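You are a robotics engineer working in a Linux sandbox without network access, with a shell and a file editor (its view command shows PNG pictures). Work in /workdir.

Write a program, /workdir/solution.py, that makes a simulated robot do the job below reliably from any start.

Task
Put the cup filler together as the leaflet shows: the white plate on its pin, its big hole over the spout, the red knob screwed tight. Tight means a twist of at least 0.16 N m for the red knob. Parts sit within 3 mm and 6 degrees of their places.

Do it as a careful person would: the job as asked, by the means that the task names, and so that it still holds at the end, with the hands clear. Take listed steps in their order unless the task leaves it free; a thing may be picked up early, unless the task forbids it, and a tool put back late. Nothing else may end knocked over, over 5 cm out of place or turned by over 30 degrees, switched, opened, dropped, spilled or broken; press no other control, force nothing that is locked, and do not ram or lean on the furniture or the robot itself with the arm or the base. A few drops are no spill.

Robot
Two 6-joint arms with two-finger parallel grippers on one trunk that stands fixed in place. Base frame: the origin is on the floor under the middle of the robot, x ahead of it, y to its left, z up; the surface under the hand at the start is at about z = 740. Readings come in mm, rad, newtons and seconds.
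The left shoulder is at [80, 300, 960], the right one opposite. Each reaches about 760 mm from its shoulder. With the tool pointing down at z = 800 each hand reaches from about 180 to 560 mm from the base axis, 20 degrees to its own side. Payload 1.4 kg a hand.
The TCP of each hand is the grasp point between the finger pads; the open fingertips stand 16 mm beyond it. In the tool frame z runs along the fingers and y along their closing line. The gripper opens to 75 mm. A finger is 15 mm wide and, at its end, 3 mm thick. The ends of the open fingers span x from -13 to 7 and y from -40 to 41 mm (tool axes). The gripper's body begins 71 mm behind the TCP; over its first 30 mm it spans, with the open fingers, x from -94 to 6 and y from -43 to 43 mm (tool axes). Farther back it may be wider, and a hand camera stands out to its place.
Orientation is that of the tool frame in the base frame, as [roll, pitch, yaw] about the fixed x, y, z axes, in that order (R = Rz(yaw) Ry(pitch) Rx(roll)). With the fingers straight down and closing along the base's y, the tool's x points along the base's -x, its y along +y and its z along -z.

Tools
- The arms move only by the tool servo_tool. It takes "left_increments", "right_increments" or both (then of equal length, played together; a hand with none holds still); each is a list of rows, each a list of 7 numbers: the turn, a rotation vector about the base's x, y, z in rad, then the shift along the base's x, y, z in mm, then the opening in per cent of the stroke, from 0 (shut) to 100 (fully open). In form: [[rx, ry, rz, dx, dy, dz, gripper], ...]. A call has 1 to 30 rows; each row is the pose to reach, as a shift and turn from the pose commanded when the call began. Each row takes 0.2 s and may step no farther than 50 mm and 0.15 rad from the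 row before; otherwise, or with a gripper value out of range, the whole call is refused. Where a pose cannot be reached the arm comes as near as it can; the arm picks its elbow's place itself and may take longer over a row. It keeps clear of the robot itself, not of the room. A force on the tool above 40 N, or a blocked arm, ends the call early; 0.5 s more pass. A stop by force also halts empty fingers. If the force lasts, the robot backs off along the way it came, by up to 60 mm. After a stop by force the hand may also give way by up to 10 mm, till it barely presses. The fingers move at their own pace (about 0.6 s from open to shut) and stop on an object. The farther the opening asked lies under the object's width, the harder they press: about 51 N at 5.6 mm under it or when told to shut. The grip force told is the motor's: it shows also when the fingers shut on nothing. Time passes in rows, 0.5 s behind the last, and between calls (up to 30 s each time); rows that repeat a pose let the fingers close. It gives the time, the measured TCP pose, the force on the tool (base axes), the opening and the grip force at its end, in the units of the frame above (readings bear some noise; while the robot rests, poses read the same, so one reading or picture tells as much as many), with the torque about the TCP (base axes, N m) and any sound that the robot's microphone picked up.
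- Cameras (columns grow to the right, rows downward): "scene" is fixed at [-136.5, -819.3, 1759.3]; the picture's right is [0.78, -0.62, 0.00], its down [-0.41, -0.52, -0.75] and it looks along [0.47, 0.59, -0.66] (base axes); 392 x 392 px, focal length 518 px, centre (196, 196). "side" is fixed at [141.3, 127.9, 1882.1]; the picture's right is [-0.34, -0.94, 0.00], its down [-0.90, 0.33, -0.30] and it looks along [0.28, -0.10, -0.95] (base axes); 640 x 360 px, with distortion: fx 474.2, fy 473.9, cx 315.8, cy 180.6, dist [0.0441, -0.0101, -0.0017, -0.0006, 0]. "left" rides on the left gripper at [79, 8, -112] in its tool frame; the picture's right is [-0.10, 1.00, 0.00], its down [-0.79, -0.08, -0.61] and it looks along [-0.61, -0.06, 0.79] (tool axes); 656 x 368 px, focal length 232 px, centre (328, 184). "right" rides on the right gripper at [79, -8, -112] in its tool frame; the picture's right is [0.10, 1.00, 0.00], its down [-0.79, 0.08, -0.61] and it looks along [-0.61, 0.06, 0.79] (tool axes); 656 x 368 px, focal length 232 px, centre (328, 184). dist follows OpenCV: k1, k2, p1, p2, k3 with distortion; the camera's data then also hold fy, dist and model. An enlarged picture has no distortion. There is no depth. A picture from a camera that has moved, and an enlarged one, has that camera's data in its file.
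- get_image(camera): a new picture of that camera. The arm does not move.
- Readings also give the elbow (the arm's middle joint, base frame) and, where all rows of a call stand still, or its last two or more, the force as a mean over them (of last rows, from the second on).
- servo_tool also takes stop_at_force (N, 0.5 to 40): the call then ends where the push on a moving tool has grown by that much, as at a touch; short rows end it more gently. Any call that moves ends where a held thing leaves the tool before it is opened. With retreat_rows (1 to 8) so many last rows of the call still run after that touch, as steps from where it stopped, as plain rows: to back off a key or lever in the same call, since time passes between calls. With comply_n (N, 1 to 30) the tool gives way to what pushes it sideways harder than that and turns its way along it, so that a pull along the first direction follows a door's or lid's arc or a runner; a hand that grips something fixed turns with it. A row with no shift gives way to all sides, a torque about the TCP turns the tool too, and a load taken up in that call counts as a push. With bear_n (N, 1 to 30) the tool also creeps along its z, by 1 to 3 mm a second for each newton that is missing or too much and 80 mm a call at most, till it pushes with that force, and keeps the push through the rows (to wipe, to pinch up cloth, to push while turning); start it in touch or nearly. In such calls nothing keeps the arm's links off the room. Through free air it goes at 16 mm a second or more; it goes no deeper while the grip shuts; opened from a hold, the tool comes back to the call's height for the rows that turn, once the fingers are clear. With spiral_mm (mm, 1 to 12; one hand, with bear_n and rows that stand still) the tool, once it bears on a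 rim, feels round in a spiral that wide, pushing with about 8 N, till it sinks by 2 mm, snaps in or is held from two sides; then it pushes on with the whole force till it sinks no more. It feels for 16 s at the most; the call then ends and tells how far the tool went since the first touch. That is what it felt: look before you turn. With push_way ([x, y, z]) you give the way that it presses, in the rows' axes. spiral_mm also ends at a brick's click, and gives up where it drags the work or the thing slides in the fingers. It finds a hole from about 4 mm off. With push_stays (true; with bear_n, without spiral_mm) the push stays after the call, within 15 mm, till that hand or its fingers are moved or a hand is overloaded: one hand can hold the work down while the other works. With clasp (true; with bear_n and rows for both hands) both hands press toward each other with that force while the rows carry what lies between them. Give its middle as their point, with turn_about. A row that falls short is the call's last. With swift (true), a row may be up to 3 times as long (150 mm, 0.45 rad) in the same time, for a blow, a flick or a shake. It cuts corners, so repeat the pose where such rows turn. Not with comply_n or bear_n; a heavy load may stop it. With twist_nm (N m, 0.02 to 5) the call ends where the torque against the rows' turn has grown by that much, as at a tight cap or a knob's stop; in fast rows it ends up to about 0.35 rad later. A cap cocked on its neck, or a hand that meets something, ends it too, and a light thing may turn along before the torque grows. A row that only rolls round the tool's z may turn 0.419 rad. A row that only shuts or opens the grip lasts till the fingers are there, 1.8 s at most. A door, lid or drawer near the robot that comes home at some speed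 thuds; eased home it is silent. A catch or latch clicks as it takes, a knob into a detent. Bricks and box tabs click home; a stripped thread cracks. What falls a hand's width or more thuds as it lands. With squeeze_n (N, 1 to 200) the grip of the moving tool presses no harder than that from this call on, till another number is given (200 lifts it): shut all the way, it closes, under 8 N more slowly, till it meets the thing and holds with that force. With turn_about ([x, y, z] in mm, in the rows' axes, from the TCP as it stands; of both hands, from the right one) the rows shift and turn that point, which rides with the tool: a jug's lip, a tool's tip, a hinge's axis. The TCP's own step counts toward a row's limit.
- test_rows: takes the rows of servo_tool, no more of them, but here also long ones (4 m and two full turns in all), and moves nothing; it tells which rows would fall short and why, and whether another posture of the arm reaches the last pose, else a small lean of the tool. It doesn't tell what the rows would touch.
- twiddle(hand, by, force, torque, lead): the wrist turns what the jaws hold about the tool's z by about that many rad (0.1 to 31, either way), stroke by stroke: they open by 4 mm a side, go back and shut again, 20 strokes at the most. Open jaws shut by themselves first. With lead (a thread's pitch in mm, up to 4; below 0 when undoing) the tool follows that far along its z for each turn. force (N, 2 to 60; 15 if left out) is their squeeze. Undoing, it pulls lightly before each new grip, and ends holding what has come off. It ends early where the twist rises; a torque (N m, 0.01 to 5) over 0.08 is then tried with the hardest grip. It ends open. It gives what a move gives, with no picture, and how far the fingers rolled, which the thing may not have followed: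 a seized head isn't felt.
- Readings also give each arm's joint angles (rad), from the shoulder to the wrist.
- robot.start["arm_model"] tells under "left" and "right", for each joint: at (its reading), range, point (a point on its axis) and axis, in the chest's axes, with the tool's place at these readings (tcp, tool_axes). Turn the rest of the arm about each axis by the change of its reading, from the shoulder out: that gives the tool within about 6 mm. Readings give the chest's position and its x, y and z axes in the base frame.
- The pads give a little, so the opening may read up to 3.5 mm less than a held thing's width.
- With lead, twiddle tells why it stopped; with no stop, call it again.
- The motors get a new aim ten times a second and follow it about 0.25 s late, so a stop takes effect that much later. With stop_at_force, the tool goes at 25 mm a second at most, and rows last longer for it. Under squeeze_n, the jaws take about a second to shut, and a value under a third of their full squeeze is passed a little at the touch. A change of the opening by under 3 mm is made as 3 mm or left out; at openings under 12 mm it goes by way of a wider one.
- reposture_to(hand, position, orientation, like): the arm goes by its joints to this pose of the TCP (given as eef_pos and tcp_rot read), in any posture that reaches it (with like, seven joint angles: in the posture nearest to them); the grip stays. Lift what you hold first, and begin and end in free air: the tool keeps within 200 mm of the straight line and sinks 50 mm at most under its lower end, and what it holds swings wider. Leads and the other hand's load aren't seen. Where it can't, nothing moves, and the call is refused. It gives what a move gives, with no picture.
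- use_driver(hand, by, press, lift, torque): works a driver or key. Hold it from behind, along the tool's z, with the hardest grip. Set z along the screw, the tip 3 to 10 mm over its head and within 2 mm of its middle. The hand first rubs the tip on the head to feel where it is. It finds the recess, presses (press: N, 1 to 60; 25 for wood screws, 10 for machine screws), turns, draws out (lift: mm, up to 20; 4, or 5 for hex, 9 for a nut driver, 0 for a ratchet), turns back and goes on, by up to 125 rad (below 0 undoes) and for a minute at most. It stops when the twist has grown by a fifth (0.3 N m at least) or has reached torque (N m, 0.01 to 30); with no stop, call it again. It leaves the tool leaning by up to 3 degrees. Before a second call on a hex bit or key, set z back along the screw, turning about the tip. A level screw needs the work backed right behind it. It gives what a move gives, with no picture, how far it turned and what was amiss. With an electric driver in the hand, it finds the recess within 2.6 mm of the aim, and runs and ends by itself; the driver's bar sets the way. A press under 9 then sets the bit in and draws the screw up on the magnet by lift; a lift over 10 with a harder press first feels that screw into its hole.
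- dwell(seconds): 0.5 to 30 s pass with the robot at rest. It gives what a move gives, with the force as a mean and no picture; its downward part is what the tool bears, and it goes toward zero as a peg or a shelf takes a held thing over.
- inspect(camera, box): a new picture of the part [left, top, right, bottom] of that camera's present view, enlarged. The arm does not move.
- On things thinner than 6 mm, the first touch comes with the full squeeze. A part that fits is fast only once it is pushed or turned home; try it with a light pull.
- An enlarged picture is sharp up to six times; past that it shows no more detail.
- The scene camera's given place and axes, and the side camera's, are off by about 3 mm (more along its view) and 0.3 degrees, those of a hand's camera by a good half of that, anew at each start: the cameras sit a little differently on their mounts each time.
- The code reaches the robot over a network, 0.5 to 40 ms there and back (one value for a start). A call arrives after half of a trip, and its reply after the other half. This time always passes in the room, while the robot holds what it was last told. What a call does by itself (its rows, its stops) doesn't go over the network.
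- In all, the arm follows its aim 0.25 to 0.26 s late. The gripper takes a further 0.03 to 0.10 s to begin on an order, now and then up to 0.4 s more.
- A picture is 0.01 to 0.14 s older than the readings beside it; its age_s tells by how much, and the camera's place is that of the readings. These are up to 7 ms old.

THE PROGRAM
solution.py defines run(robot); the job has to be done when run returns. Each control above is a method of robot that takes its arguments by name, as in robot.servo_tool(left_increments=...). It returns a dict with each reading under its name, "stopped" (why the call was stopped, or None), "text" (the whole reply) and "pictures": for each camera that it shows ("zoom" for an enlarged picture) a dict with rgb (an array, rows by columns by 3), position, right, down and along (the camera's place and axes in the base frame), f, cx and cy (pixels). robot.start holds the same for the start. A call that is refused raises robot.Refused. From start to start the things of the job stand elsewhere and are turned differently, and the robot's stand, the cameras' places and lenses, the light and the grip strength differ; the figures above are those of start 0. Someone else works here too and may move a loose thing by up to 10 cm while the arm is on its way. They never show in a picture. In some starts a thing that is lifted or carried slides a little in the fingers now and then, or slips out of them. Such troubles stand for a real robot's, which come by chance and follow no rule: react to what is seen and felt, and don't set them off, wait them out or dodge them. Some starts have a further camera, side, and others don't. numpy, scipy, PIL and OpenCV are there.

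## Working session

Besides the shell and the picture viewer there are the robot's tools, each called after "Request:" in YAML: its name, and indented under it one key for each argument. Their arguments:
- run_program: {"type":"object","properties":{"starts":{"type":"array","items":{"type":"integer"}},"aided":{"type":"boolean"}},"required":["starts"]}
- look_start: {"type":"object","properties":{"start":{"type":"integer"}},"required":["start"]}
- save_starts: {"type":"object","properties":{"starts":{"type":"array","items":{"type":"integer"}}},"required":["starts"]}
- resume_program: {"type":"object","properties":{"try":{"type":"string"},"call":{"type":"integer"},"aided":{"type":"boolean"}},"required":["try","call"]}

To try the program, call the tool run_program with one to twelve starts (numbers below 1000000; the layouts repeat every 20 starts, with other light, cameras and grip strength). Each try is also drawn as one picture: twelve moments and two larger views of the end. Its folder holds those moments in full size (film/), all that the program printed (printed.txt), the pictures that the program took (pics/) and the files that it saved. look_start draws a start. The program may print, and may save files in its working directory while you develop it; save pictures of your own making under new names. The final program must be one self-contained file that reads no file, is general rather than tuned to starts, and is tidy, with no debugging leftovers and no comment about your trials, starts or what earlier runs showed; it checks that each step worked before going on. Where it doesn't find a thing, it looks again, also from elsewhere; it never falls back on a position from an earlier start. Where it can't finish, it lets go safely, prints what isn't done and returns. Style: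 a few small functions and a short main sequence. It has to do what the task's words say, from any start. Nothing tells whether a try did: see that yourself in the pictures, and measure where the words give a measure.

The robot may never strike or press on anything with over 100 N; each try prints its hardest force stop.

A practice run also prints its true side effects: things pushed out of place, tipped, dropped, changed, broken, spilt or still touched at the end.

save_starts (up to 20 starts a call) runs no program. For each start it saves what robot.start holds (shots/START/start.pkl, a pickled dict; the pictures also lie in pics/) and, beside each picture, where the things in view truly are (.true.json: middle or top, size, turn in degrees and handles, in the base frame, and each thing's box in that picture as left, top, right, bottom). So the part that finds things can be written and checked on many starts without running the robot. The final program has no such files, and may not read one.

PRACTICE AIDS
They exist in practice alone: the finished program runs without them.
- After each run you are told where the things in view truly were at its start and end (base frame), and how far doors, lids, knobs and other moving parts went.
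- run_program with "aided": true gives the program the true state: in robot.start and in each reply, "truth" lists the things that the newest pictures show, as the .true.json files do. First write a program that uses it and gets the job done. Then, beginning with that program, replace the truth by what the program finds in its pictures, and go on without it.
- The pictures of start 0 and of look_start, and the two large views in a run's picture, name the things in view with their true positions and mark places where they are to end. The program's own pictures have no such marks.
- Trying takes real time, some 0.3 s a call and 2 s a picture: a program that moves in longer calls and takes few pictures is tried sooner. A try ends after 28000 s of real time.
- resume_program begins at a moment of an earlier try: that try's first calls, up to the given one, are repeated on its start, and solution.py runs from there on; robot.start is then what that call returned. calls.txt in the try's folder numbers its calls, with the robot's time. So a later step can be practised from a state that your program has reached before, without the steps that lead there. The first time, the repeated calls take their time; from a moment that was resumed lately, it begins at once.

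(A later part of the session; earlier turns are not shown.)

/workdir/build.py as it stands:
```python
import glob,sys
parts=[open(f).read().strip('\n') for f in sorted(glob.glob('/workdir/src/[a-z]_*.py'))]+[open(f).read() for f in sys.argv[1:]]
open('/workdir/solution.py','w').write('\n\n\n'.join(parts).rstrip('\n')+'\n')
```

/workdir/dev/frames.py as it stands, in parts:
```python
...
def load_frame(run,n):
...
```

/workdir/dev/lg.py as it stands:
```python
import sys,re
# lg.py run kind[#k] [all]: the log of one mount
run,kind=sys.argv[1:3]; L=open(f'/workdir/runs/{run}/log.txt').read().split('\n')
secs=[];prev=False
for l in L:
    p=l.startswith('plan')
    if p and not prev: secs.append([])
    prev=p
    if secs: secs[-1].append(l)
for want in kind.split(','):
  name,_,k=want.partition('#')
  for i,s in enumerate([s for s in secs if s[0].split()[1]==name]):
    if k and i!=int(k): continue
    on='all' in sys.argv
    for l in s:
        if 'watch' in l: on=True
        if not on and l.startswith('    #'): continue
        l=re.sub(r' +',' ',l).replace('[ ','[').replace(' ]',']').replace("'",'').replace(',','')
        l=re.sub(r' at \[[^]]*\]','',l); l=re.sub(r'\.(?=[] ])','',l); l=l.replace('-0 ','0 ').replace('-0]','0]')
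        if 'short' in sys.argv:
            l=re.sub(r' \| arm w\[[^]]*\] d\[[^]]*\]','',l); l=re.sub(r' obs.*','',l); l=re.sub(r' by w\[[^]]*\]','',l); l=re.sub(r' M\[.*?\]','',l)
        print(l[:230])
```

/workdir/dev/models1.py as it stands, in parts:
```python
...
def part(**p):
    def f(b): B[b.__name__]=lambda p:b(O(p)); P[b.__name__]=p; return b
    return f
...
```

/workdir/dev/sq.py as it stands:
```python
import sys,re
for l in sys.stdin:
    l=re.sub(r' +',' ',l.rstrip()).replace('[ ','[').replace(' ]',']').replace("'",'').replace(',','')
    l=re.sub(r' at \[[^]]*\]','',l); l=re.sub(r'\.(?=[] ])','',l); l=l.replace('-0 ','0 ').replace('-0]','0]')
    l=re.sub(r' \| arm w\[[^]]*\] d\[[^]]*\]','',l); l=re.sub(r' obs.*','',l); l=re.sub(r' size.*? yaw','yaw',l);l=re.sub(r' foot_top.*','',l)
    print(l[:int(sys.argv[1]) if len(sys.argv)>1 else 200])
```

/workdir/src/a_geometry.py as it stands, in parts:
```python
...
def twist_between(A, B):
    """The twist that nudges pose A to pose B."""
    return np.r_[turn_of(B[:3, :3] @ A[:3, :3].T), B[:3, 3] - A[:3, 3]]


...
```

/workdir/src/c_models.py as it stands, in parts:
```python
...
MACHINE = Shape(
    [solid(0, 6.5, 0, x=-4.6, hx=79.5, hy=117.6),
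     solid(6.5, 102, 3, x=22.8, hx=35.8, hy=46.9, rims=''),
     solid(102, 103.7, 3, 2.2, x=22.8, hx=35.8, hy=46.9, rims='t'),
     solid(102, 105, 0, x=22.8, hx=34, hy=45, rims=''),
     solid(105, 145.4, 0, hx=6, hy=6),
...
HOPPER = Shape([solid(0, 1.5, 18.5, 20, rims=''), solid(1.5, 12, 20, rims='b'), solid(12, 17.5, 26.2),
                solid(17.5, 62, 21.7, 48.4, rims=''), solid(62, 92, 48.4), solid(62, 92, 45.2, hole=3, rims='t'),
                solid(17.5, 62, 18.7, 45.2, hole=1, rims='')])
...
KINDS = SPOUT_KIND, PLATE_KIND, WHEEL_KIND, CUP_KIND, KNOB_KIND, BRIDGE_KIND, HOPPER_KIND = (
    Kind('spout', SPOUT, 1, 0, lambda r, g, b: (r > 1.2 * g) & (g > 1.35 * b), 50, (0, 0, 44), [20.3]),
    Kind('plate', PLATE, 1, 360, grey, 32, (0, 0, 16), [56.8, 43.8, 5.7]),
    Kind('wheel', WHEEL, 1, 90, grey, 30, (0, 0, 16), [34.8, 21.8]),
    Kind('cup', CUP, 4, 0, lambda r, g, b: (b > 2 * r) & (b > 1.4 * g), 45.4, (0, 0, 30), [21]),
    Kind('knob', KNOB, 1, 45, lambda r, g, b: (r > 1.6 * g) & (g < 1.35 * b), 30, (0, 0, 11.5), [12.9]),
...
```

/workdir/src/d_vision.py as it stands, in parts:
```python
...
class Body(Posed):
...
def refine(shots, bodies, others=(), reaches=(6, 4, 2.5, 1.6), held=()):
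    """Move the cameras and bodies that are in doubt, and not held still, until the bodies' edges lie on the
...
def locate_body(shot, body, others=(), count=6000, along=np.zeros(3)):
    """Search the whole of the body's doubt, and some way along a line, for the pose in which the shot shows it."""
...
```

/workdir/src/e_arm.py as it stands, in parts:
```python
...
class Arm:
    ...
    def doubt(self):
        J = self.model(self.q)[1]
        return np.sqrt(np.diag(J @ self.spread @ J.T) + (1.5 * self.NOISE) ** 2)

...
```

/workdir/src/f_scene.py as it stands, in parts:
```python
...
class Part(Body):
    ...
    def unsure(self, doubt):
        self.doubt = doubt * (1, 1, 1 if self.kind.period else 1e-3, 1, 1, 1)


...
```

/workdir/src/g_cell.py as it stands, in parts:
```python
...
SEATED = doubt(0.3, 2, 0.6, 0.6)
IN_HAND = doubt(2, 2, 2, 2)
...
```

Request:
run_program:
  starts: [19,20,22,23,26,30,41,44,45,47,51,68]

```text
start 19: the program ran to its end; ended at 939 s after 779 calls; force stops 0; side effects: none; picture: runs/020_start19/film.png
truly, at the start (base frame, mm): orange spout middle [355.0, 108.0, 768.0], turned -80.0 degrees; white slide plate middle [582.0, 286.0, 751.0], turned -97.0 degrees; cup wheel middle [668.0, -191.0, 751.0], turned -81.0 degrees; blue dosing cup middle [515.0, -128.0, 758.0], turned -84.0 degrees; blue dosing cup middle [393.0, -170.0, 758.0], turned -79.0 degrees; blue dosing cup middle [418.0, -304.0, 758.0], turned -124.0 degrees; blue dosing cup middle [518.0, -278.0, 758.0], turned -121.0 degrees; black bridge middle [502.0, 434.0, 752.0], turned -8.0 degrees; steel hopper middle [673.0, -355.0, 786.0], turned -68.0 degrees; red knob middle [383.0, 286.0, 750.0], turned -117.0 degrees; blue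 clamp frame middle [555.0, -540.0, 758.0], turned -90.0 degrees; thumb nut middle [455.0, -580.0, 746.0], turned -90.0 degrees; frame rest middle [555.0, -540.0, 748.0], turned -90.0 degrees; cup filler leaflet middle [803.0, 126.0, 873.0], turned -93.0 degrees
truly, at the end (base frame, mm): orange spout middle [482.0, 41.0, 814.0], turned -80.0 degrees; white slide plate middle [530.0, 40.0, 856.0], turned -90.0 degrees; cup wheel middle [530.0, 40.0, 878.0], turned -92.0 degrees; blue dosing cup middle [579.0, 38.0, 870.0], turned -75.0 degrees; blue dosing cup middle [532.0, 89.0, 870.0], turned -78.0 degrees; blue dosing cup middle [482.0, 42.0, 870.0], turned -122.0 degrees; blue dosing cup middle [528.0, -9.0, 870.0], turned -120.0 degrees; black bridge middle [578.0, 41.0, 891.0], turned -90.0 degrees; steel hopper middle [579.0, 41.0, 936.0], turned -61.0 degrees; red knob middle [530.0, 40.0, 899.0], turned -115.0 degrees; thumb nut middle [455.0, -580.0, 746.0], turned -90.0 degrees; blue clamp frame middle [555.0, -540.0, 758.0], turned -90.0 degrees; frame rest middle [555.0, -540.0, 748.0], turned -90.0 degrees

start 20: the program ran to its end; ended at 870 s after 703 calls; force stops 0; side effects: none; picture: runs/020_start20/film.png
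truly, at the start (base frame, mm): orange spout middle [453.0, 249.0, 768.0], turned -100.0 degrees; white slide plate middle [600.0, 279.0, 751.0], turned -81.0 degrees; cup wheel middle [559.0, -193.0, 751.0], turned -91.0 degrees; blue dosing cup middle [426.0, -93.0, 758.0], turned -121.0 degrees; blue dosing cup middle [433.0, -192.0, 758.0], turned -78.0 degrees; blue dosing cup middle [413.0, -316.0, 758.0], turned -74.0 degrees; blue dosing cup middle [503.0, -333.0, 758.0], turned -113.0 degrees; black bridge middle [549.0, 451.0, 752.0], turned 18.0 degrees; steel hopper middle [614.0, -349.0, 786.0], turned -81.0 degrees; red knob middle [353.0, 178.0, 750.0], turned -96.0 degrees; blue clamp frame middle [555.0, -540.0, 758.0], turned -90.0 degrees; thumb nut middle [455.0, -580.0, 746.0], turned -90.0 degrees; frame rest middle [555.0, -540.0, 748.0], turned -90.0 degrees
truly, at the end (base frame, mm): orange spout middle [482.0, 39.0, 814.0], turned -100.0 degrees; white slide plate middle [530.0, 41.0, 856.0], turned -90.0 degrees; cup wheel middle [530.0, 40.0, 878.0], turned -89.0 degrees; blue dosing cup middle [578.0, 41.0, 870.0], turned -121.0 degrees; blue dosing cup middle [529.0, 88.0, 870.0], turned -77.0 degrees; blue dosing cup middle [483.0, 40.0, 870.0], turned -73.0 degrees; blue dosing cup middle [531.0, -8.0, 870.0], turned -113.0 degrees; black bridge middle [578.0, 39.0, 891.0], turned -90.0 degrees; steel hopper middle [579.0, 39.0, 936.0], turned -76.0 degrees; red knob middle [530.0, 40.0, 899.0], turned -80.0 degrees; thumb nut middle [455.0, -580.0, 746.0], turned -90.0 degrees; blue clamp frame middle [555.0, -540.0, 758.0], turned -90.0 degrees; frame rest middle [555.0, -540.0, 748.0], turned -90.0 degrees

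start 22: the program ran to its end; ended at 899 s after 727 calls; force stops 0; side effects: none; picture: runs/020_start22/film.png
truly, at the start (base frame, mm): orange spout middle [396.0, 156.0, 768.0], turned -57.0 degrees; white slide plate middle [589.0, 257.0, 751.0], turned -95.0 degrees; cup wheel middle [589.0, -157.0, 751.0], turned -103.0 degrees; blue dosing cup middle [330.0, -86.0, 758.0], turned -109.0 degrees; blue dosing cup middle [411.0, -220.0, 758.0], turned -99.0 degrees; blue dosing cup middle [330.0, -289.0, 758.0], turned -91.0 degrees; blue dosing cup middle [422.0, -309.0, 758.0], turned -113.0 degrees; black bridge middle [525.0, 465.0, 752.0], turned -14.0 degrees; steel hopper middle [635.0, -348.0, 786.0], turned -58.0 degrees; red knob middle [408.0, 246.0, 750.0], turned -59.0 degrees; blue clamp frame middle [555.0, -540.0, 758.0], turned -90.0 degrees; thumb nut middle [455.0, -580.0, 746.0], turned -90.0 degrees; frame rest middle [555.0, -540.0, 748.0], turned -90.0 degrees; cup filler leaflet middle [806.0, 101.0, 873.0], turned -90.0 degrees
truly, at the end (base frame, mm): orange spout middle [482.0, 39.0, 814.0], turned -52.0 degrees; white slide plate middle [530.0, 40.0, 856.0], turned -90.0 degrees; cup wheel middle [530.0, 40.0, 878.0], turned -90.0 degrees; blue dosing cup middle [578.0, 39.0, 870.0], turned -108.0 degrees; blue dosing cup middle [530.0, -8.0, 870.0], turned -100.0 degrees; blue dosing cup middle [482.0, 40.0, 870.0], turned -91.0 degrees; blue dosing cup middle [529.0, 87.0, 870.0], turned -113.0 degrees; black bridge middle [578.0, 40.0, 891.0], turned -90.0 degrees; steel hopper middle [578.0, 40.0, 936.0], turned -45.0 degrees; red knob middle [530.0, 40.0, 899.0], turned -70.0 degrees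; thumb nut middle [455.0, -580.0, 746.0], turned -90.0 degrees; blue clamp frame middle [555.0, -540.0, 758.0], turned -90.0 degrees; frame rest middle [555.0, -540.0, 748.0], turned -90.0 degrees

start 23: the program ran to its end; ended at 878 s after 691 calls; force stops 0; side effects: none; picture: runs/020_start23/film.png
truly, at the start (base frame, mm): orange spout middle [366.0, 201.0, 768.0], turned -75.0 degrees; white slide plate middle [573.0, 275.0, 751.0], turned -85.0 degrees; cup wheel middle [600.0, -207.0, 751.0], turned -91.0 degrees; blue dosing cup middle [381.0, -107.0, 758.0], turned -88.0 degrees; blue dosing cup middle [459.0, -109.0, 758.0], turned -79.0 degrees; blue dosing cup middle [477.0, -219.0, 758.0], turned -78.0 degrees; blue dosing cup middle [467.0, -300.0, 758.0], turned -120.0 degrees; black bridge middle [538.0, 427.0, 752.0], turned 3.0 degrees; steel hopper middle [656.0, -370.0, 786.0], turned -92.0 degrees; red knob middle [415.0, 327.0, 750.0], turned -84.0 degrees; blue clamp frame middle [555.0, -540.0, 758.0], turned -90.0 degrees; thumb nut middle [455.0, -580.0, 746.0], turned -90.0 degrees; frame rest middle [555.0, -540.0, 748.0], turned -90.0 degrees
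truly, at the end (base frame, mm): orange spout middle [482.0, 40.0, 814.0], turned -75.0 degrees; white slide plate middle [531.0, 40.0, 856.0], turned -90.0 degrees; cup wheel middle [530.0, 40.0, 878.0], turned -90.0 degrees; blue dosing cup middle [579.0, 40.0, 870.0], turned -88.0 degrees; blue dosing cup middle [530.0, 87.0, 870.0], turned -80.0 degrees; blue dosing cup middle [531.0, -8.0, 870.0], turned -77.0 degrees; blue dosing cup middle [481.0, 40.0, 870.0], turned -119.0 degrees; black bridge middle [579.0, 40.0, 891.0], turned -90.0 degrees; steel hopper middle [580.0, 40.0, 936.0], turned -89.0 degrees; red knob middle [530.0, 40.0, 899.0], turned -78.0 degrees; thumb nut middle [455.0, -580.0, 746.0], turned -90.0 degrees; blue clamp frame middle [555.0, -540.0, 758.0], turned -90.0 degrees; frame rest middle [555.0, -540.0, 748.0], turned -90.0 degrees

start 26: the program ran to its end; ended at 903 s after 731 calls; force stops 0; side effects: none; picture: runs/020_start26/film.png
truly, at the start (base frame, mm): orange spout middle [433.0, 243.0, 768.0], turned -87.0 degrees; white slide plate middle [577.0, 268.0, 751.0], turned -98.0 degrees; cup wheel middle [575.0, -191.0, 751.0], turned -102.0 degrees; blue dosing cup middle [430.0, -95.0, 758.0], turned -115.0 degrees; blue dosing cup middle [347.0, -183.0, 758.0], turned -113.0 degrees; blue dosing cup middle [379.0, -292.0, 758.0], turned -56.0 degrees; blue dosing cup middle [454.0, -344.0, 758.0], turned -87.0 degrees; black bridge middle [628.0, 449.0, 752.0], turned 9.0 degrees; steel hopper middle [652.0, -357.0, 786.0], turned -84.0 degrees; red knob middle [437.0, 311.0, 750.0], turned -119.0 degrees; blue clamp frame middle [555.0, -540.0, 758.0], turned -90.0 degrees; thumb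 nut middle [455.0, -580.0, 746.0], turned -90.0 degrees; frame rest middle [555.0, -540.0, 748.0], turned -90.0 degrees
truly, at the end (base frame, mm): orange spout middle [482.0, 39.0, 814.0], turned -87.0 degrees; white slide plate middle [530.0, 40.0, 856.0], turned -90.0 degrees; cup wheel middle [530.0, 40.0, 878.0], turned -91.0 degrees; blue dosing cup middle [579.0, 39.0, 870.0], turned -115.0 degrees; blue dosing cup middle [529.0, -9.0, 870.0], turned -113.0 degrees; blue dosing cup middle [482.0, 40.0, 870.0], turned -56.0 degrees; blue dosing cup middle [531.0, 87.0, 870.0], turned -87.0 degrees; black bridge middle [578.0, 41.0, 891.0], turned -90.0 degrees; steel hopper middle [578.0, 41.0, 936.0], turned -84.0 degrees; red knob middle [530.0, 40.0, 899.0], turned -119.0 degrees; thumb nut middle [455.0, -580.0, 746.0], turned -90.0 degrees; blue clamp frame middle [555.0, -540.0, 758.0], turned -90.0 degrees; frame rest middle [555.0, -540.0, 748.0], turned -90.0 degrees

start 30: the program ran to its end; ended at 894 s after 754 calls; force stops 0; side effects: none; picture: runs/020_start30/film.png
truly, at the start (base frame, mm): orange spout middle [367.0, 173.0, 768.0], turned -103.0 degrees; white slide plate middle [572.0, 260.0, 751.0], turned -85.0 degrees; cup wheel middle [562.0, -196.0, 751.0], turned -88.0 degrees; blue dosing cup middle [343.0, -7.0, 758.0], turned -90.0 degrees; blue dosing cup middle [337.0, -202.0, 758.0], turned -118.0 degrees; blue dosing cup middle [414.0, -306.0, 758.0], turned -83.0 degrees; blue dosing cup middle [589.0, -371.0, 758.0], turned -110.0 degrees; black bridge middle [453.0, 456.0, 752.0], turned 29.0 degrees; steel hopper middle [755.0, -239.0, 786.0], turned -105.0 degrees; red knob middle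 [344.0, 285.0, 750.0], turned -107.0 degrees; blue clamp frame middle [555.0, -540.0, 758.0], turned -90.0 degrees; thumb nut middle [455.0, -580.0, 746.0], turned -90.0 degrees; frame rest middle [555.0, -540.0, 748.0], turned -90.0 degrees; cup filler leaflet middle [793.0, 105.0, 873.0], turned -93.0 degrees
truly, at the end (base frame, mm): orange spout middle [482.0, 40.0, 814.0], turned -103.0 degrees; white slide plate middle [530.0, 41.0, 856.0], turned -90.0 degrees; cup wheel middle [530.0, 40.0, 878.0], turned -90.0 degrees; blue dosing cup middle [579.0, 40.0, 870.0], turned -91.0 degrees; blue dosing cup middle [531.0, -7.0, 870.0], turned -118.0 degrees; blue dosing cup middle [482.0, 40.0, 870.0], turned -82.0 degrees; blue dosing cup middle [530.0, 89.0, 870.0], turned -110.0 degrees; black bridge middle [578.0, 40.0, 891.0], turned -90.0 degrees; steel hopper middle [578.0, 41.0, 936.0], turned -119.0 degrees; red knob middle [530.0, 40.0, 899.0], turned -108.0 degrees; thumb nut middle [455.0, -580.0, 746.0], turned -90.0 degrees; blue clamp frame middle [555.0, -540.0, 758.0], turned -90.0 degrees; frame rest middle [555.0, -540.0, 748.0], turned -90.0 degrees

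start 41: the program ran to its end; ended at 896 s after 742 calls; force stops 0; side effects: none; picture: runs/020_start41/film.png
truly, at the start (base frame, mm): orange spout middle [415.0, 204.0, 768.0], turned -60.0 degrees; white slide plate middle [592.0, 246.0, 751.0], turned -102.0 degrees; cup wheel middle [611.0, -173.0, 751.0], turned -79.0 degrees; blue dosing cup middle [397.0, -33.0, 758.0], turned -79.0 degrees; blue dosing cup middle [370.0, -204.0, 758.0], turned -110.0 degrees; blue dosing cup middle [477.0, -214.0, 758.0], turned -80.0 degrees; blue dosing cup middle [552.0, -330.0, 758.0], turned -75.0 degrees; black bridge middle [459.0, 454.0, 752.0], turned 24.0 degrees; steel hopper middle [702.0, -365.0, 786.0], turned -88.0 degrees; red knob middle [326.0, 279.0, 750.0], turned -107.0 degrees; blue clamp frame middle [555.0, -540.0, 758.0], turned -90.0 degrees; thumb nut middle [455.0, -580.0, 746.0], turned -90.0 degrees; frame rest middle [555.0, -540.0, 748.0], turned -90.0 degrees
truly, at the end (base frame, mm): orange spout middle [482.0, 39.0, 814.0], turned -60.0 degrees; white slide plate middle [530.0, 40.0, 856.0], turned -90.0 degrees; cup wheel middle [530.0, 40.0, 878.0], turned -90.0 degrees; blue dosing cup middle [579.0, 41.0, 870.0], turned -79.0 degrees; blue dosing cup middle [481.0, 41.0, 870.0], turned -109.0 degrees; blue dosing cup middle [530.0, 88.0, 870.0], turned -81.0 degrees; blue dosing cup middle [531.0, -8.0, 870.0], turned -75.0 degrees; black bridge middle [578.0, 41.0, 891.0], turned -90.0 degrees; steel hopper middle [579.0, 41.0, 936.0], turned -75.0 degrees; red knob middle [530.0, 40.0, 899.0], turned -159.0 degrees; thumb nut middle [455.0, -580.0, 746.0], turned -90.0 degrees; blue clamp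 frame middle [555.0, -540.0, 758.0], turned -90.0 degrees; frame rest middle [555.0, -540.0, 748.0], turned -90.0 degrees

start 44: the program ran to its end; ended at 945 s after 730 calls; force stops 0; side effects: none; picture: runs/020_start44/film.png
truly, at the start (base frame, mm): orange spout middle [383.0, 107.0, 768.0], turned -84.0 degrees; white slide plate middle [571.0, 284.0, 751.0], turned -86.0 degrees; cup wheel middle [603.0, -168.0, 751.0], turned -99.0 degrees; blue dosing cup middle [441.0, -105.0, 758.0], turned -80.0 degrees; blue dosing cup middle [339.0, -134.0, 758.0], turned -80.0 degrees; blue dosing cup middle [347.0, -212.0, 758.0], turned -75.0 degrees; blue dosing cup middle [500.0, -372.0, 758.0], turned -63.0 degrees; black bridge middle [511.0, 462.0, 752.0], turned 3.0 degrees; steel hopper middle [674.0, -350.0, 786.0], turned -53.0 degrees; red knob middle [367.0, 267.0, 750.0], turned -104.0 degrees; blue clamp frame middle [555.0, -540.0, 758.0], turned -90.0 degrees; thumb nut middle [455.0, -580.0, 746.0], turned -90.0 degrees; frame rest middle [555.0, -540.0, 748.0], turned -90.0 degrees; cup filler leaflet middle [790.0, 154.0, 873.0], turned -95.0 degrees
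truly, at the end (base frame, mm): orange spout middle [482.0, 39.0, 814.0], turned -84.0 degrees; white slide plate middle [531.0, 40.0, 856.0], turned -90.0 degrees; cup wheel middle [530.0, 40.0, 878.0], turned -90.0 degrees; blue dosing cup middle [579.0, 39.0, 870.0], turned -80.0 degrees; blue dosing cup middle [483.0, 41.0, 870.0], turned -81.0 degrees; blue dosing cup middle [530.0, -9.0, 870.0], turned -73.0 degrees; blue dosing cup middle [530.0, 88.0, 870.0], turned -63.0 degrees; black bridge middle [579.0, 40.0, 891.0], turned -90.0 degrees; steel hopper middle [579.0, 40.0, 936.0], turned -43.0 degrees; red knob middle [530.0, 40.0, 899.0], turned -115.0 degrees; thumb nut middle [455.0, -580.0, 746.0], turned -90.0 degrees; blue clamp frame middle [555.0, -540.0, 758.0], turned -90.0 degrees; frame rest middle [555.0, -540.0, 748.0], turned -90.0 degrees
603 the bridge is not in the fingers

start 45: the program ran to its end; ended at 968 s after 786 calls; force stops 0; side effects: none; picture: runs/020_start45/film.png
truly, at the start (base frame, mm): orange spout middle [363.0, 127.0, 768.0], turned -66.0 degrees; white slide plate middle [586.0, 264.0, 751.0], turned -92.0 degrees; cup wheel middle [584.0, -185.0, 751.0], turned -85.0 degrees; blue dosing cup middle [457.0, -140.0, 758.0], turned -75.0 degrees; blue dosing cup middle [317.0, -140.0, 758.0], turned -99.0 degrees; blue dosing cup middle [379.0, -267.0, 758.0], turned -105.0 degrees; blue dosing cup middle [489.0, -348.0, 758.0], turned -74.0 degrees; black bridge middle [480.0, 433.0, 752.0], turned 15.0 degrees; steel hopper middle [650.0, -364.0, 786.0], turned -74.0 degrees; red knob middle [467.0, 221.0, 750.0], turned -127.0 degrees; blue clamp frame middle [555.0, -540.0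, 758.0], turned -90.0 degrees; thumb nut middle [455.0, -580.0, 746.0], turned -90.0 degrees; frame rest middle [555.0, -540.0, 748.0], turned -90.0 degrees; cup filler leaflet middle [814.0, 141.0, 873.0], turned -100.0 degrees
truly, at the end (base frame, mm): orange spout middle [482.0, 40.0, 814.0], turned -66.0 degrees; white slide plate middle [530.0, 40.0, 856.0], turned -90.0 degrees; cup wheel middle [530.0, 40.0, 878.0], turned -90.0 degrees; blue dosing cup middle [483.0, 42.0, 870.0], turned -75.0 degrees; blue dosing cup middle [529.0, -8.0, 870.0], turned -99.0 degrees; blue dosing cup middle [530.0, 90.0, 870.0], turned -105.0 degrees; blue dosing cup middle [578.0, 40.0, 870.0], turned -74.0 degrees; black bridge middle [579.0, 40.0, 891.0], turned -90.0 degrees; steel hopper middle [580.0, 40.0, 936.0], turned -67.0 degrees; red knob middle [530.0, 40.0, 899.0], turned -124.0 degrees; thumb nut middle [455.0, -580.0, 746.0], turned -90.0 degrees; blue clamp frame middle [555.0, -540.0, 758.0], turned -90.0 degrees; frame rest middle [555.0, -540.0, 748.0], turned -90.0 degrees
67 the plate is no longer where it was

start 47: the program ran to its end; ended at 896 s after 769 calls; force stops 0; side effects: none; picture: runs/020_start47/film.png
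truly, at the start (base frame, mm): orange spout middle [312.0, 179.0, 768.0], turned -58.0 degrees; white slide plate middle [584.0, 271.0, 751.0], turned -78.0 degrees; cup wheel middle [585.0, -189.0, 751.0], turned -109.0 degrees; blue dosing cup middle [362.0, -51.0, 758.0], turned -66.0 degrees; blue dosing cup middle [407.0, -206.0, 758.0], turned -117.0 degrees; blue dosing cup middle [396.0, -294.0, 758.0], turned -84.0 degrees; blue dosing cup middle [556.0, -372.0, 758.0], turned -113.0 degrees; black bridge middle [543.0, 432.0, 752.0], turned -8.0 degrees; steel hopper middle [686.0, -373.0, 786.0], turned -87.0 degrees; red knob middle [337.0, 277.0, 750.0], turned -94.0 degrees; blue clamp frame middle [555.0, -540.0, 758.0], turned -90.0 degrees; thumb nut middle [455.0, -580.0, 746.0], turned -90.0 degrees; frame rest middle [555.0, -540.0, 748.0], turned -90.0 degrees
truly, at the end (base frame, mm): orange spout middle [483.0, 40.0, 814.0], turned -52.0 degrees; white slide plate middle [531.0, 40.0, 856.0], turned -90.0 degrees; cup wheel middle [530.0, 40.0, 878.0], turned -89.0 degrees; blue dosing cup middle [579.0, 41.0, 870.0], turned -65.0 degrees; blue dosing cup middle [530.0, -9.0, 870.0], turned -117.0 degrees; blue dosing cup middle [529.0, 87.0, 870.0], turned -82.0 degrees; blue dosing cup middle [482.0, 39.0, 870.0], turned -113.0 degrees; black bridge middle [578.0, 41.0, 891.0], turned -90.0 degrees; steel hopper middle [578.0, 41.0, 936.0], turned -84.0 degrees; red knob middle [530.0, 40.0, 899.0], turned -116.0 degrees; thumb nut middle [455.0, -580.0, 746.0], turned -90.0 degrees; blue clamp frame middle [555.0, -540.0, 758.0], turned -90.0 degrees; frame rest middle [555.0, -540.0, 748.0], turned -90.0 degrees

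start 51: the program ran to its end; ended at 903 s after 761 calls; force stops 0; side effects: none; picture: runs/020_start51/film.png
truly, at the start (base frame, mm): orange spout middle [373.0, 226.0, 768.0], turned -74.0 degrees; white slide plate middle [590.0, 258.0, 751.0], turned -88.0 degrees; cup wheel middle [578.0, -166.0, 751.0], turned -82.0 degrees; blue dosing cup middle [364.0, -43.0, 758.0], turned -71.0 degrees; blue dosing cup middle [330.0, -187.0, 758.0], turned -56.0 degrees; blue dosing cup middle [395.0, -282.0, 758.0], turned -77.0 degrees; blue dosing cup middle [522.0, -333.0, 758.0], turned -68.0 degrees; black bridge middle [467.0, 420.0, 752.0], turned -22.0 degrees; steel hopper middle [684.0, -349.0, 786.0], turned -75.0 degrees; red knob middle [386.0, 308.0, 750.0], turned -121.0 degrees; blue clamp frame middle [555.0, -540.0, 758.0], turned -90.0 degrees; thumb nut middle [455.0, -580.0, 746.0], turned -90.0 degrees; frame rest middle [555.0, -540.0, 748.0], turned -90.0 degrees
truly, at the end (base frame, mm): orange spout middle [482.0, 40.0, 814.0], turned -75.0 degrees; white slide plate middle [530.0, 40.0, 856.0], turned -90.0 degrees; cup wheel middle [530.0, 40.0, 878.0], turned -91.0 degrees; blue dosing cup middle [578.0, 39.0, 870.0], turned -70.0 degrees; blue dosing cup middle [482.0, 41.0, 870.0], turned -57.0 degrees; blue dosing cup middle [530.0, -7.0, 870.0], turned -77.0 degrees; blue dosing cup middle [530.0, 89.0, 870.0], turned -68.0 degrees; black bridge middle [578.0, 41.0, 891.0], turned -90.0 degrees; steel hopper middle [578.0, 41.0, 936.0], turned -68.0 degrees; red knob middle [530.0, 40.0, 899.0], turned -119.0 degrees; thumb nut middle [455.0, -580.0, 746.0], turned -90.0 degrees; blue clamp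 frame middle [555.0, -540.0, 758.0], turned -90.0 degrees; frame rest middle [555.0, -540.0, 748.0], turned -90.0 degrees

start 68: the program ran to its end; ended at 907 s after 740 calls; force stops 0; side effects: none; picture: runs/020_start68/film.png
truly, at the start (base frame, mm): orange spout middle [375.0, 242.0, 768.0], turned -106.0 degrees; white slide plate middle [683.0, 285.0, 751.0], turned -91.0 degrees; cup wheel middle [561.0, -200.0, 751.0], turned -95.0 degrees; blue dosing cup middle [334.0, -77.0, 758.0], turned -123.0 degrees; blue dosing cup middle [343.0, -167.0, 758.0], turned -111.0 degrees; blue dosing cup middle [414.0, -309.0, 758.0], turned -76.0 degrees; blue dosing cup middle [556.0, -347.0, 758.0], turned -85.0 degrees; black bridge middle [562.0, 427.0, 752.0], turned 5.0 degrees; steel hopper middle [662.0, -378.0, 786.0], turned -88.0 degrees; red knob middle [570.0, 257.0, 750.0], turned -81.0 degrees; blue clamp frame middle [555.0, -540.0, 758.0], turned -90.0 degrees; thumb nut middle [455.0, -580.0, 746.0], turned -90.0 degrees; frame rest middle [555.0, -540.0, 748.0], turned -90.0 degrees
truly, at the end (base frame, mm): orange spout middle [482.0, 41.0, 814.0], turned -106.0 degrees; white slide plate middle [530.0, 40.0, 856.0], turned -90.0 degrees; cup wheel middle [530.0, 40.0, 878.0], turned -91.0 degrees; blue dosing cup middle [579.0, 39.0, 870.0], turned -123.0 degrees; blue dosing cup middle [530.0, -8.0, 870.0], turned -110.0 degrees; blue dosing cup middle [482.0, 41.0, 870.0], turned -76.0 degrees; blue dosing cup middle [532.0, 88.0, 870.0], turned -86.0 degrees; black bridge middle [578.0, 40.0, 891.0], turned -90.0 degrees; steel hopper middle [578.0, 39.0, 936.0], turned -82.0 degrees; red knob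 middle [530.0, 40.0, 899.0], turned -73.0 degrees; thumb nut middle [455.0, -580.0, 746.0], turned -90.0 degrees; blue clamp frame middle [555.0, -540.0, 758.0], turned -90.0 degrees; frame rest middle [555.0, -540.0, 748.0], turned -90.0 degrees
```

```bash
cd /workdir && python3 build.py && cp solution.py dev/safe_v1.py && cp -r src dev/src_v1; python3 dev/st.py 020; grep -B4 "TROUBLE.*fingers" runs/020_start44/log.txt | python3 dev/sq.py 190| sed -E 's/ M\[[^]]*\]//'; for r in 018_start13 018_start16 018_start12; do python3 dev/lg.py $r hopper all short | grep -B4 -m1 watch | cut -c1-150; done
```

```text
start19 sp7|pl13|wh15|cu6 [mate] [mate] [mate]|cu8|cu8|cu5|kn10|br9|ho8~0°6
start20 sp5|pl14|wh5|cu8 [mate] [mate]|cu7|cu5|cu8|kn10 c0.47|br6|ho6
start22 sp5~0°14|pl14|wh10|cu4|cu8|cu7|cu5|kn13|br9~5°3|ho7~3°13
start23 sp6|pl9|wh10|cu4 [mate]|cu4 [mate] [mate] [mate] [mate]|cu9|cu6|kn9|br8|ho7
start26 sp7|pl11|wh11|cu4|cu9|cu8|cu4|kn13|br7|ho8
start30 sp4|pl18|wh14|cu6|cu6|cu6|cu8|kn12 [stop #646]|br5|ho7~2°13
start41 sp8|pl13|wh10|cu7|cu8|cu5|cu5|kn13|br8|ho6
start44 sp6|pl11|wh10|cu4 [mate]|cu8|cu6|cu5|kn12|br0 [stop #603] !603 in the fingers!|br6|ho5~1°8
start45 sp4|pl0 !67 where it was!|pl17|wh6|cu8|cu5|cu8|cu6|kn12 c0.47|br8|ho13 m0.45
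start47 sp4~1°14|pl16|wh11|cu9|cu8|cu8|cu8|kn13|br5|ho8
start51 sp5|pl17|wh18|cu6|cu8|cu6|cu4|kn11|br8|ho6
start68 sp6|pl10|wh13|cu5|cu11|cu4|cu8|kn13 c0.42|br8|ho5~1°8
 #600 l n3 by w[0 0 0] d[0 0 0] lag [-0.1 0.2 -0.2] F[-2.1 -0.8 -0.7] gap 54.8 el 1.87
 #601 l n5 by w[0 0 0] d[-0.1 0.1 24.9] lag [-0.8 -0.2 -3.8] F[0.3 -0.2 -2.6] gap 54.8 el 1.85
 #602 r n20 by w[26.8 -25.8 43] d[197.2 184.3 52.7] lag [-2.2 -1.7 0] F[-3.1 -0.9 -1.7] gap 55.6 el 0.97
 #603 l n30 by w[-1.7 -0.9 -81.7] d[60.9 -365 161.6] lag [-36.6 227.2 -157] F[-2.0 0.0 -1.7] gap 0.0 el 1.94 stopped in row 10 (left hand): the held thing left the tool; th
TROUBLE bridge 603 the bridge is not in the fingers
 #676 r n5 d[0 -0.2 25] lag [-3.5 0.3 -7.6] F[-0.4 0.2 -3.3] gap 4.4 el 1.03 
 #677 l n19 d[202.5 -115.4 47.9] lag [-0.5 1.3 0.9] F[-3.0 0.7 -1.5] gap 65.8 el 1.21 
 #678 r n30 d[-162.1 378.9 172.3] lag [2.1 -1.2 2.8] F[-2.6 -1.2 -3.0] gap 4.4 el 0.75 
 #679 r n3 d[-2.2 1.2 -12.8] lag [-0.9 -1.3 -3.7] F[5.2 2.9 0.2] gap 4.4 el 0.85 
 watch v113 m0.63/902 cams [0.76 0.80] OFF w[0.1 0.4 0] d[5.4 4.5 22.5] slip w[0.3 -0.3 0] d[9.6 7.3 -0.2]
 #708 r n3 d[0 0 0] lag [1.4 -0.1 0.3] F[1.4 -0.6 0.4] gap 5.6 el 1.50 
 #709 r n5 d[-0.2 -0.1 24.8] lag [-4.1 0.9 -5.9] F[0.7 -0.2 -2.2] gap 5.6 el 1.46 
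 #710 l n19 d[212 -127.8 51.3] lag [-1.5 2.5 -0.8] F[-2.6 -0.6 -1.3] gap 65.8 el 1.18 
 #711 r n30 d[-74.2 400 162.7] lag [-1.5 -2.8 -1.7] F[1.3 2.1 -0.5] gap 5.6 el 0.94 
 watch v117 m0.56/691 cams [0.75 0.73] OFF w[-1.2 0.1 0] d[4.1 3.3 25.2] slip w[-0.3 -0.4 0] d[8.6 6.9 0.4]
 #712 r n3 d[0 0 0] lag [-0.7 0 -0.3] F[3.1 -1.4 0.2] gap 5.3 el 1.06 
 #713 r n5 d[-0.2 -0.2 25] lag [-3.5 0.9 -3.6] F[-0.6 -1.1 -3.8] gap 5.1 el 1.03 
 #714 l n18 d[195.7 -109.6 46.6] lag [-1.2 -0.3 1] F[-3.0 -0.1 -1.3] gap 66.0 el 1.09 
 #715 r n29 d[-109.5 419 164.1] lag [-0.2 -2.2 0.3] F[-2.4 -2.1 -2.8] gap 5.1 el 0.94 
 watch v118 m0.64/724 cams [0.77 0.80] OFF w[-0.4 0.2 0] d[2.9 0.6 27.8] slip w[0.4 -0.2 0] d[5.4 3 0.5]
```

```bash
cd /workdir && grep -A12 "TROUBLE wheel 160" runs/018_start8/log.txt | grep -v "^    #" | cut -c1-200; grep -B7 -A30 "TROUBLE wheel 193" runs/018_start8/log.txt | grep -v "^    #" | cut -c1-120; grep -B2 -A3 "#646 " runs/020_start30/log.txt | python3 dev/sq.py 300;  python3 dev/lg.py 020_start45 hopper short | grep watch | cut -c1-130; grep -h "confirm" runs/020_start68/log.txt | sed -n 8p
```

```text
TROUBLE wheel 160 the wheel is not in the fingers
SNAP 186 186
plan wheel [ 559.8 -204.4] cost 23 right lean 40 head 7 14 3.1s
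  relook v030 True 0.89/728 part w[-0.  0.  0.] d[-1.7  2.2 -0.1] arm w[0.3 0.1 0. ] d[ 0.  -0.  -1.2]
  relook v031 False 0.21/732 part w[0. 0. 0.] d[0. 0. 0.] arm w[0. 0. 0.] d[0. 0. 0.]
TROUBLE wheel 193 the wheel is no longer where it was
survey 12s [541.5  38.2] [('wheel', 519.0, -198.0, 0.93), ('hopper', 668.0, -382.0, 0.77), ('bridge', 583.0, 424.0, 0.85
SNAP 217 217
plan wheel [ 518.8 -198.4] cost 23 right lean 40 head 15 22 2.6s
  relook v032 True 0.88/740 part w[-0. -0.  0.] d[-1.9  1.3 -0. ] arm w[0.2 0.2 0. ] d[ 0.  -0.  -0.6]
  relook v033 True 0.87/758 part w[0. 0. 0.] d[-0.   0.1 -0. ] arm w[ 0.1 -0.   0. ] d[0.  0.  0.1]
  relook v034 True 0.83/677 part w[ 0.  -0.  -0.1] d[-0.1  0.2  0. ] arm w[0.  0.1 0. ] d[ 0.  0. -0.]
 #644 l n5 by w[-0.3 0.6 14.2] d[-2.2 0.1 -3.1] lag [-0.2 0.5 -0.2] F[-3.1 2.7 -0.6] M[-0.04 -0.02 -0.02] gap 41.8 el 0.95
 #645 l n3 by w[0 0 0] d[0 0 0] lag [1.2 -0.8 0.1] F[3.3 -4.0 2.0] M[0.06 0.13 -0.02] gap 31.0 el 0.96 {squeeze_n: 14}
 #646 l n18 by w[3.8 2.2 -89.8] d[-1.4 3 -4.3] lag [9.3 -11.3 11.7] F[-0.1 -1.7 0.4] M[0.04 -0.02 0.08] gap 11.7 el 1.20 stopped in row 14 (left hand): the held thing left the tool; the commanded pose is now the measured one
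 #647 l n3 by w[0 0 0] d[0 0 0] lag [-1 1.3 -1.7] F[-0.6 0.7 -1.0] M[-0.04 0.03 -0.02] gap 39.6 el 1.21
 #648 l n6 by w[0 0 0] d[-0.2 0.5 45] lag [0.4 -0.4 1] F[-4.0 1.1 -0.8] M[-0.02 -0.02 -0.01] gap 39.6 el 1.03
 confirm v108 True m0.71/470 cams [0.86 0.78]
 watch v117 m0.47/883 cams [0.60 0.74] OFF w[-1 2.6 0] d[-1.3 -0.1 25.1] slip w[-0.2 1.8 0] d[1.8 3 2.1]
 watch v118 m0.46/915 cams [0.59 0.73] OFF w[-0.2 -0.2 0] d[1 -3.8 16] slip w[-0.1 -0.1 0] d[-0.2 -0.3 0]
 watch v119 m0.47/890 cams [0.60 0.73] OFF w[-0.1 -0.6 0] d[1.7 1.5 19.9] slip w[-0.5 -0.3 0] d[0.5 0 0]
 watch v120 m0.64/936 cams [0.69 0.74] OFF w[0.2 -1.4 0] d[-1 -0.3 11.1] slip w[1.1 -1.5 0] d[2.5 1.8 -1.3]
 watch v121 m0.45/895 cams [0.57 0.74] OFF w[0.5 0.8 0] d[-0.8 3.1 20.5] slip w[-0.3 1.9 0] d[-3 -1.3 1.5]
 watch v122 m0.64/924 cams [0.71 0.74] OFF w[-0.2 -0.7 0] d[0.1 -0.4 11.4] slip w[0.3 -2 0] d[3 1.4 -1.5]
 watch v123 m0.64/926 cams [0.70 0.74] OFF w[0 -0.8 0] d[1.1 -0.4 10.1] slip w[0 0 0] d[0 0 0]
 watch v124 m0.64/908 cams [0.72 0.76] OFF w[0.5 -0.2 0] d[1.7 0.5 17.5] slip w[0 0 0] d[0.1 0.1 0]
 watch v125 m0.63/910 cams [0.71 0.75] OFF w[0.3 0 0] d[1.1 0.2 16.1] slip w[0 0 0] d[0 0 0]
 watch v126 m0.64/910 cams [0.72 0.75] OFF w[-0.1 0.2 0] d[0.8 -1.7 16.1] slip w[0 0 0] d[0 0 0]
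 watch v127 m0.65/912 cams [0.72 0.76] OFF w[-0.2 0.2 0] d[-0.1 -0.5 15.6] slip w[0 0 0] d[0 0 0]
 watch v128 m0.52/846 cams [0.60 0.74] OFF w[-0.5 2.1 0] d[-3.1 -0.6 3.3] slip w[-1.1 1.7 0] d[-3.5 -1.9 1.6]
 watch v129 m0.48/842 cams [0.53 0.73] OFF w[0.9 0.4 0] d[-1.2 -0.8 -0.2] slip w[0.6 0.4 0] d[0.1 0.1 0]
  confirm v104 True m0.42/440 cams ['0.78', '0.72']
```

```bash
cd /workdir && python3 -c "
from PIL import Image
import numpy as np
a=[np.array(Image.open(f'runs/020_start45/v{n}.jpg')) for n in (119,126)]
Image.fromarray(np.vstack([a[0][:368],a[1]])).save('pics/m.png')"
```

```text
(no output)
```

View /workdir/pics/m.png

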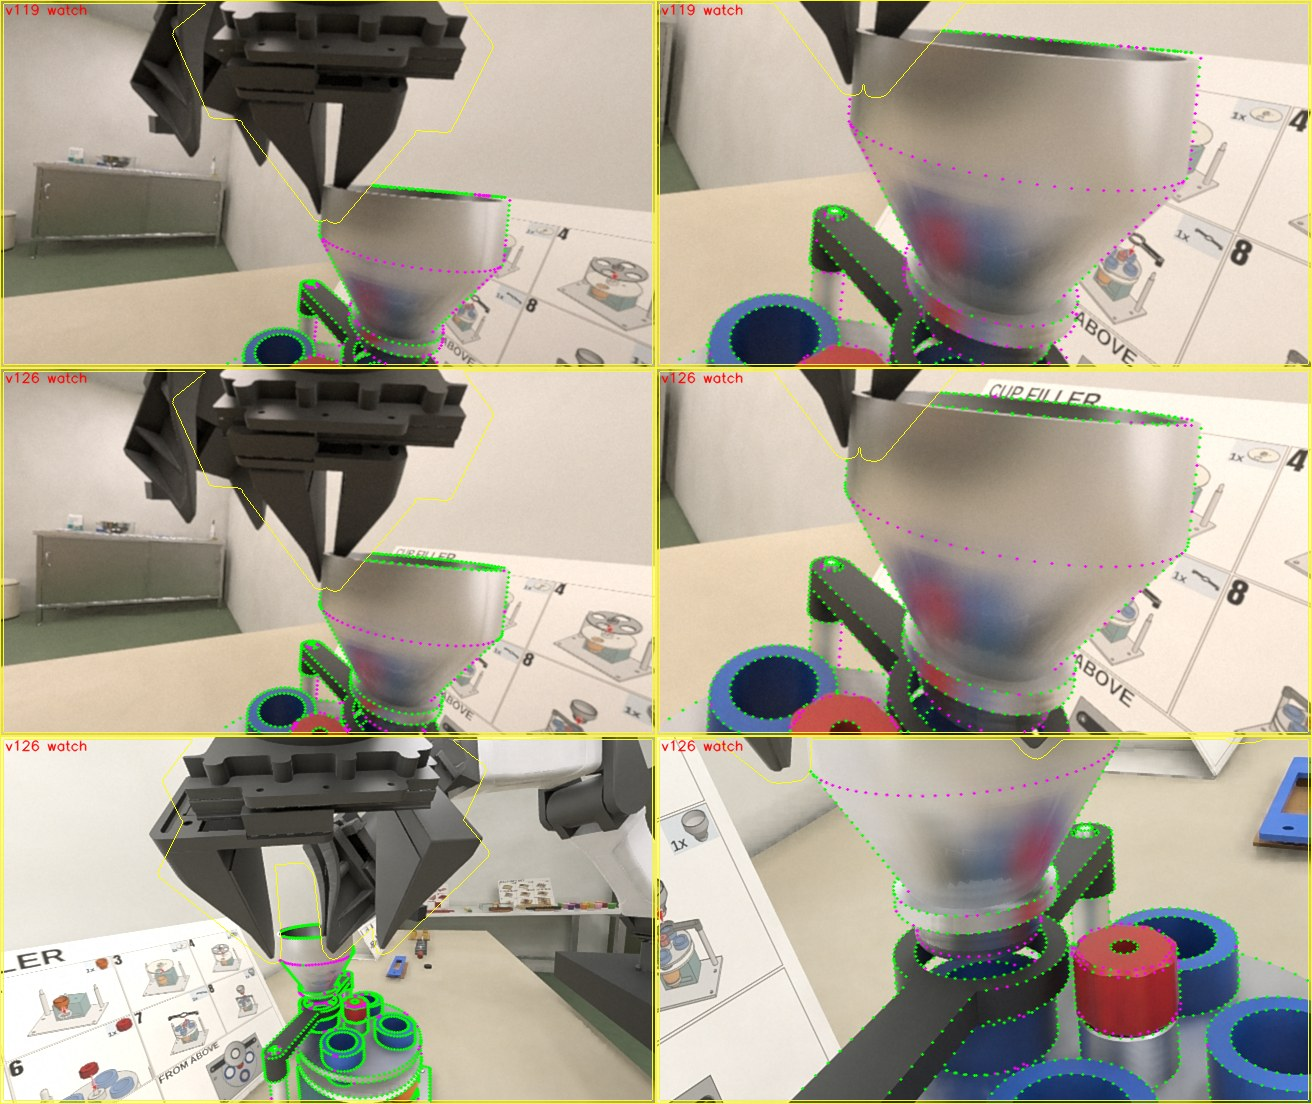

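```bash
cd /workdir && cat dev/frames.py | head -20; sed -i "s/solid(17.5, 62, 21.7, 48.4, rims=''), solid(62, 92, 48.4), /solid(17.5, 62, 21.7, 48.4, rims=''), solid(62, 92, 48.4, rims='t'),\n                /" src/c_models.py && cat > dev/t15.py <<'EOF'
from frames import *
for run,ns in (('020_start45',(117,118,119,121,126,128,129)),):
  for n in ns:
    d,sh=load_frame(run,n); K=lambda k:next(q for q in KINDS if q.name==k)
    B=[Body(MACHINE,T) if k=='machine' else Part(K(k),T) for k,T in d['bodies']]; part=B[-1]; own=sh[0]
    for b in B[1:-1]: b.unsure(SEATED); b.anchor=b.T
    for s in sh: s.doubt=doubt(1,1,4,4)
    part.unsure(IN_HAND); T0=part.T; out=[]
    for fix in (0,1):
        if fix: t=time.time(); locate_body(own,part,B[:-1],2000); t=time.time()-t
        part.carrier=own; refine(sh,B,(),(7,4,2.5,1.6,1.2)); part.carrier=None
        out.append(f'{part.match:.2f}/{part.seen} {twist_between(T0,part.T)[3:].round(1)}')
    print(n,out,f'{t:.1f}s')
EOF
cd dev && python3 t15.py
```

```text
from lib import *
import functools
@functools.cache
def picfiles(run):
    calls=[int(l.split()[0]) for l in open(f'/workdir/runs/{run}/calls.txt') if l.split()[-1] in('get_image','inspect')]
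    files=sorted((f for f in glob.glob(f'/workdir/runs/{run}/pics/*.png') if '/000_' not in f),key=lambda f:int(f.split('/')[-1].split('_')[0]))
    if len(calls)>len(files): calls=calls[-len(files):]; calls=[c-calls[0]+1 for c in calls]
    return dict(zip(calls,files))
def load_frame(run,n):
    d=pickle.load(open(f'/workdir/runs/{run}/v{n:03d}.pkl','rb')); shots=[]
    for T,vs in d['shots']:
        views=[]
        for k,((hand,call),f,c,free) in enumerate(vs):
            rgb=np.array(Image.open(picfiles(run)[call]).convert('RGB'))
            v=mkview(rgb,f,c); v.free=np.unpackbits(free)[:rgb.shape[0]*rgb.shape[1]].reshape(rgb.shape[:2])>0; views.append(v)
        shots.append(Shot(views,T))
    return d,shots
117 ['0.54/751 [-0.  0. -0.]', '0.54/755 [-0.  0. -0.]'] 0.1s
118 ['0.52/773 [-0. -0. -0.]', '0.52/774 [-0.1 -0.  -0. ]'] 0.1s
119 ['0.54/758 [-0.1  0.1 -0.1]', '0.52/757 [ 0.8 -0.3 -0.1]'] 0.1s
121 ['0.52/760 [-0.   0.1 -0. ]', '0.52/760 [-0.1  0.  -0. ]'] 0.1s
126 ['0.73/766 [ 0.  -0.  -0.1]', '0.73/766 [ 0.  -0.  -0.1]'] 0.1s
128 ['0.61/701 [ 0.2  0.  -0.2]', '0.61/700 [ 0.2  0.  -0.2]'] 0.1s
129 ['0.56/684 [ 0.2 -0.2 -0.2]', '0.75/708 [2.3 0.3 0.4]'] 0.1s
```

```bash
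cd /workdir/dev && sed -i 's/locate_body(own,part,B\[:-1\],2000)/locate_body(sh[1],part,B[:-1],2000)/' t15.py && python3 t15.py; cd ..; for r in runs/018_* runs/020_*; do grep -h "watch" $r/log.txt; done | sed -E 's/.* m([0-9.]+)\/.*/\1/' | sort | awk '{b=int($1*20)/20; c[b]++} END{for(k in c) print k,c[k]}' | sort | paste -sd' '
```

```text
117 ['0.54/751 [-0.  0. -0.]', '0.73/756 [ 1.7 -0.  -0.1]'] 0.1s
118 ['0.52/773 [-0. -0. -0.]', '0.72/778 [1.8 0.3 0. ]'] 0.1s
119 ['0.54/758 [-0.1  0.1 -0.1]', '0.73/761 [ 1.6  0.7 -0. ]'] 0.1s
121 ['0.52/760 [-0.   0.1 -0. ]', '0.72/761 [ 2.  -0.  -0.1]'] 0.1s
126 ['0.73/766 [ 0.  -0.  -0.1]', '0.73/767 [ 0.  -0.  -0.1]'] 0.1s
128 ['0.61/701 [ 0.2  0.  -0.2]', '0.77/702 [ 2.3  0.7 -0.1]'] 0.1s
129 ['0.56/684 [ 0.2 -0.2 -0.2]', '0.75/709 [2.3 0.3 0.4]'] 0.1s
0.4 1 0.45 6 0.5 19 0.55 28 0.6 64 0.65 97 0.7 216 0.75 387 0.8 494 0.85 342 0.9 113
```

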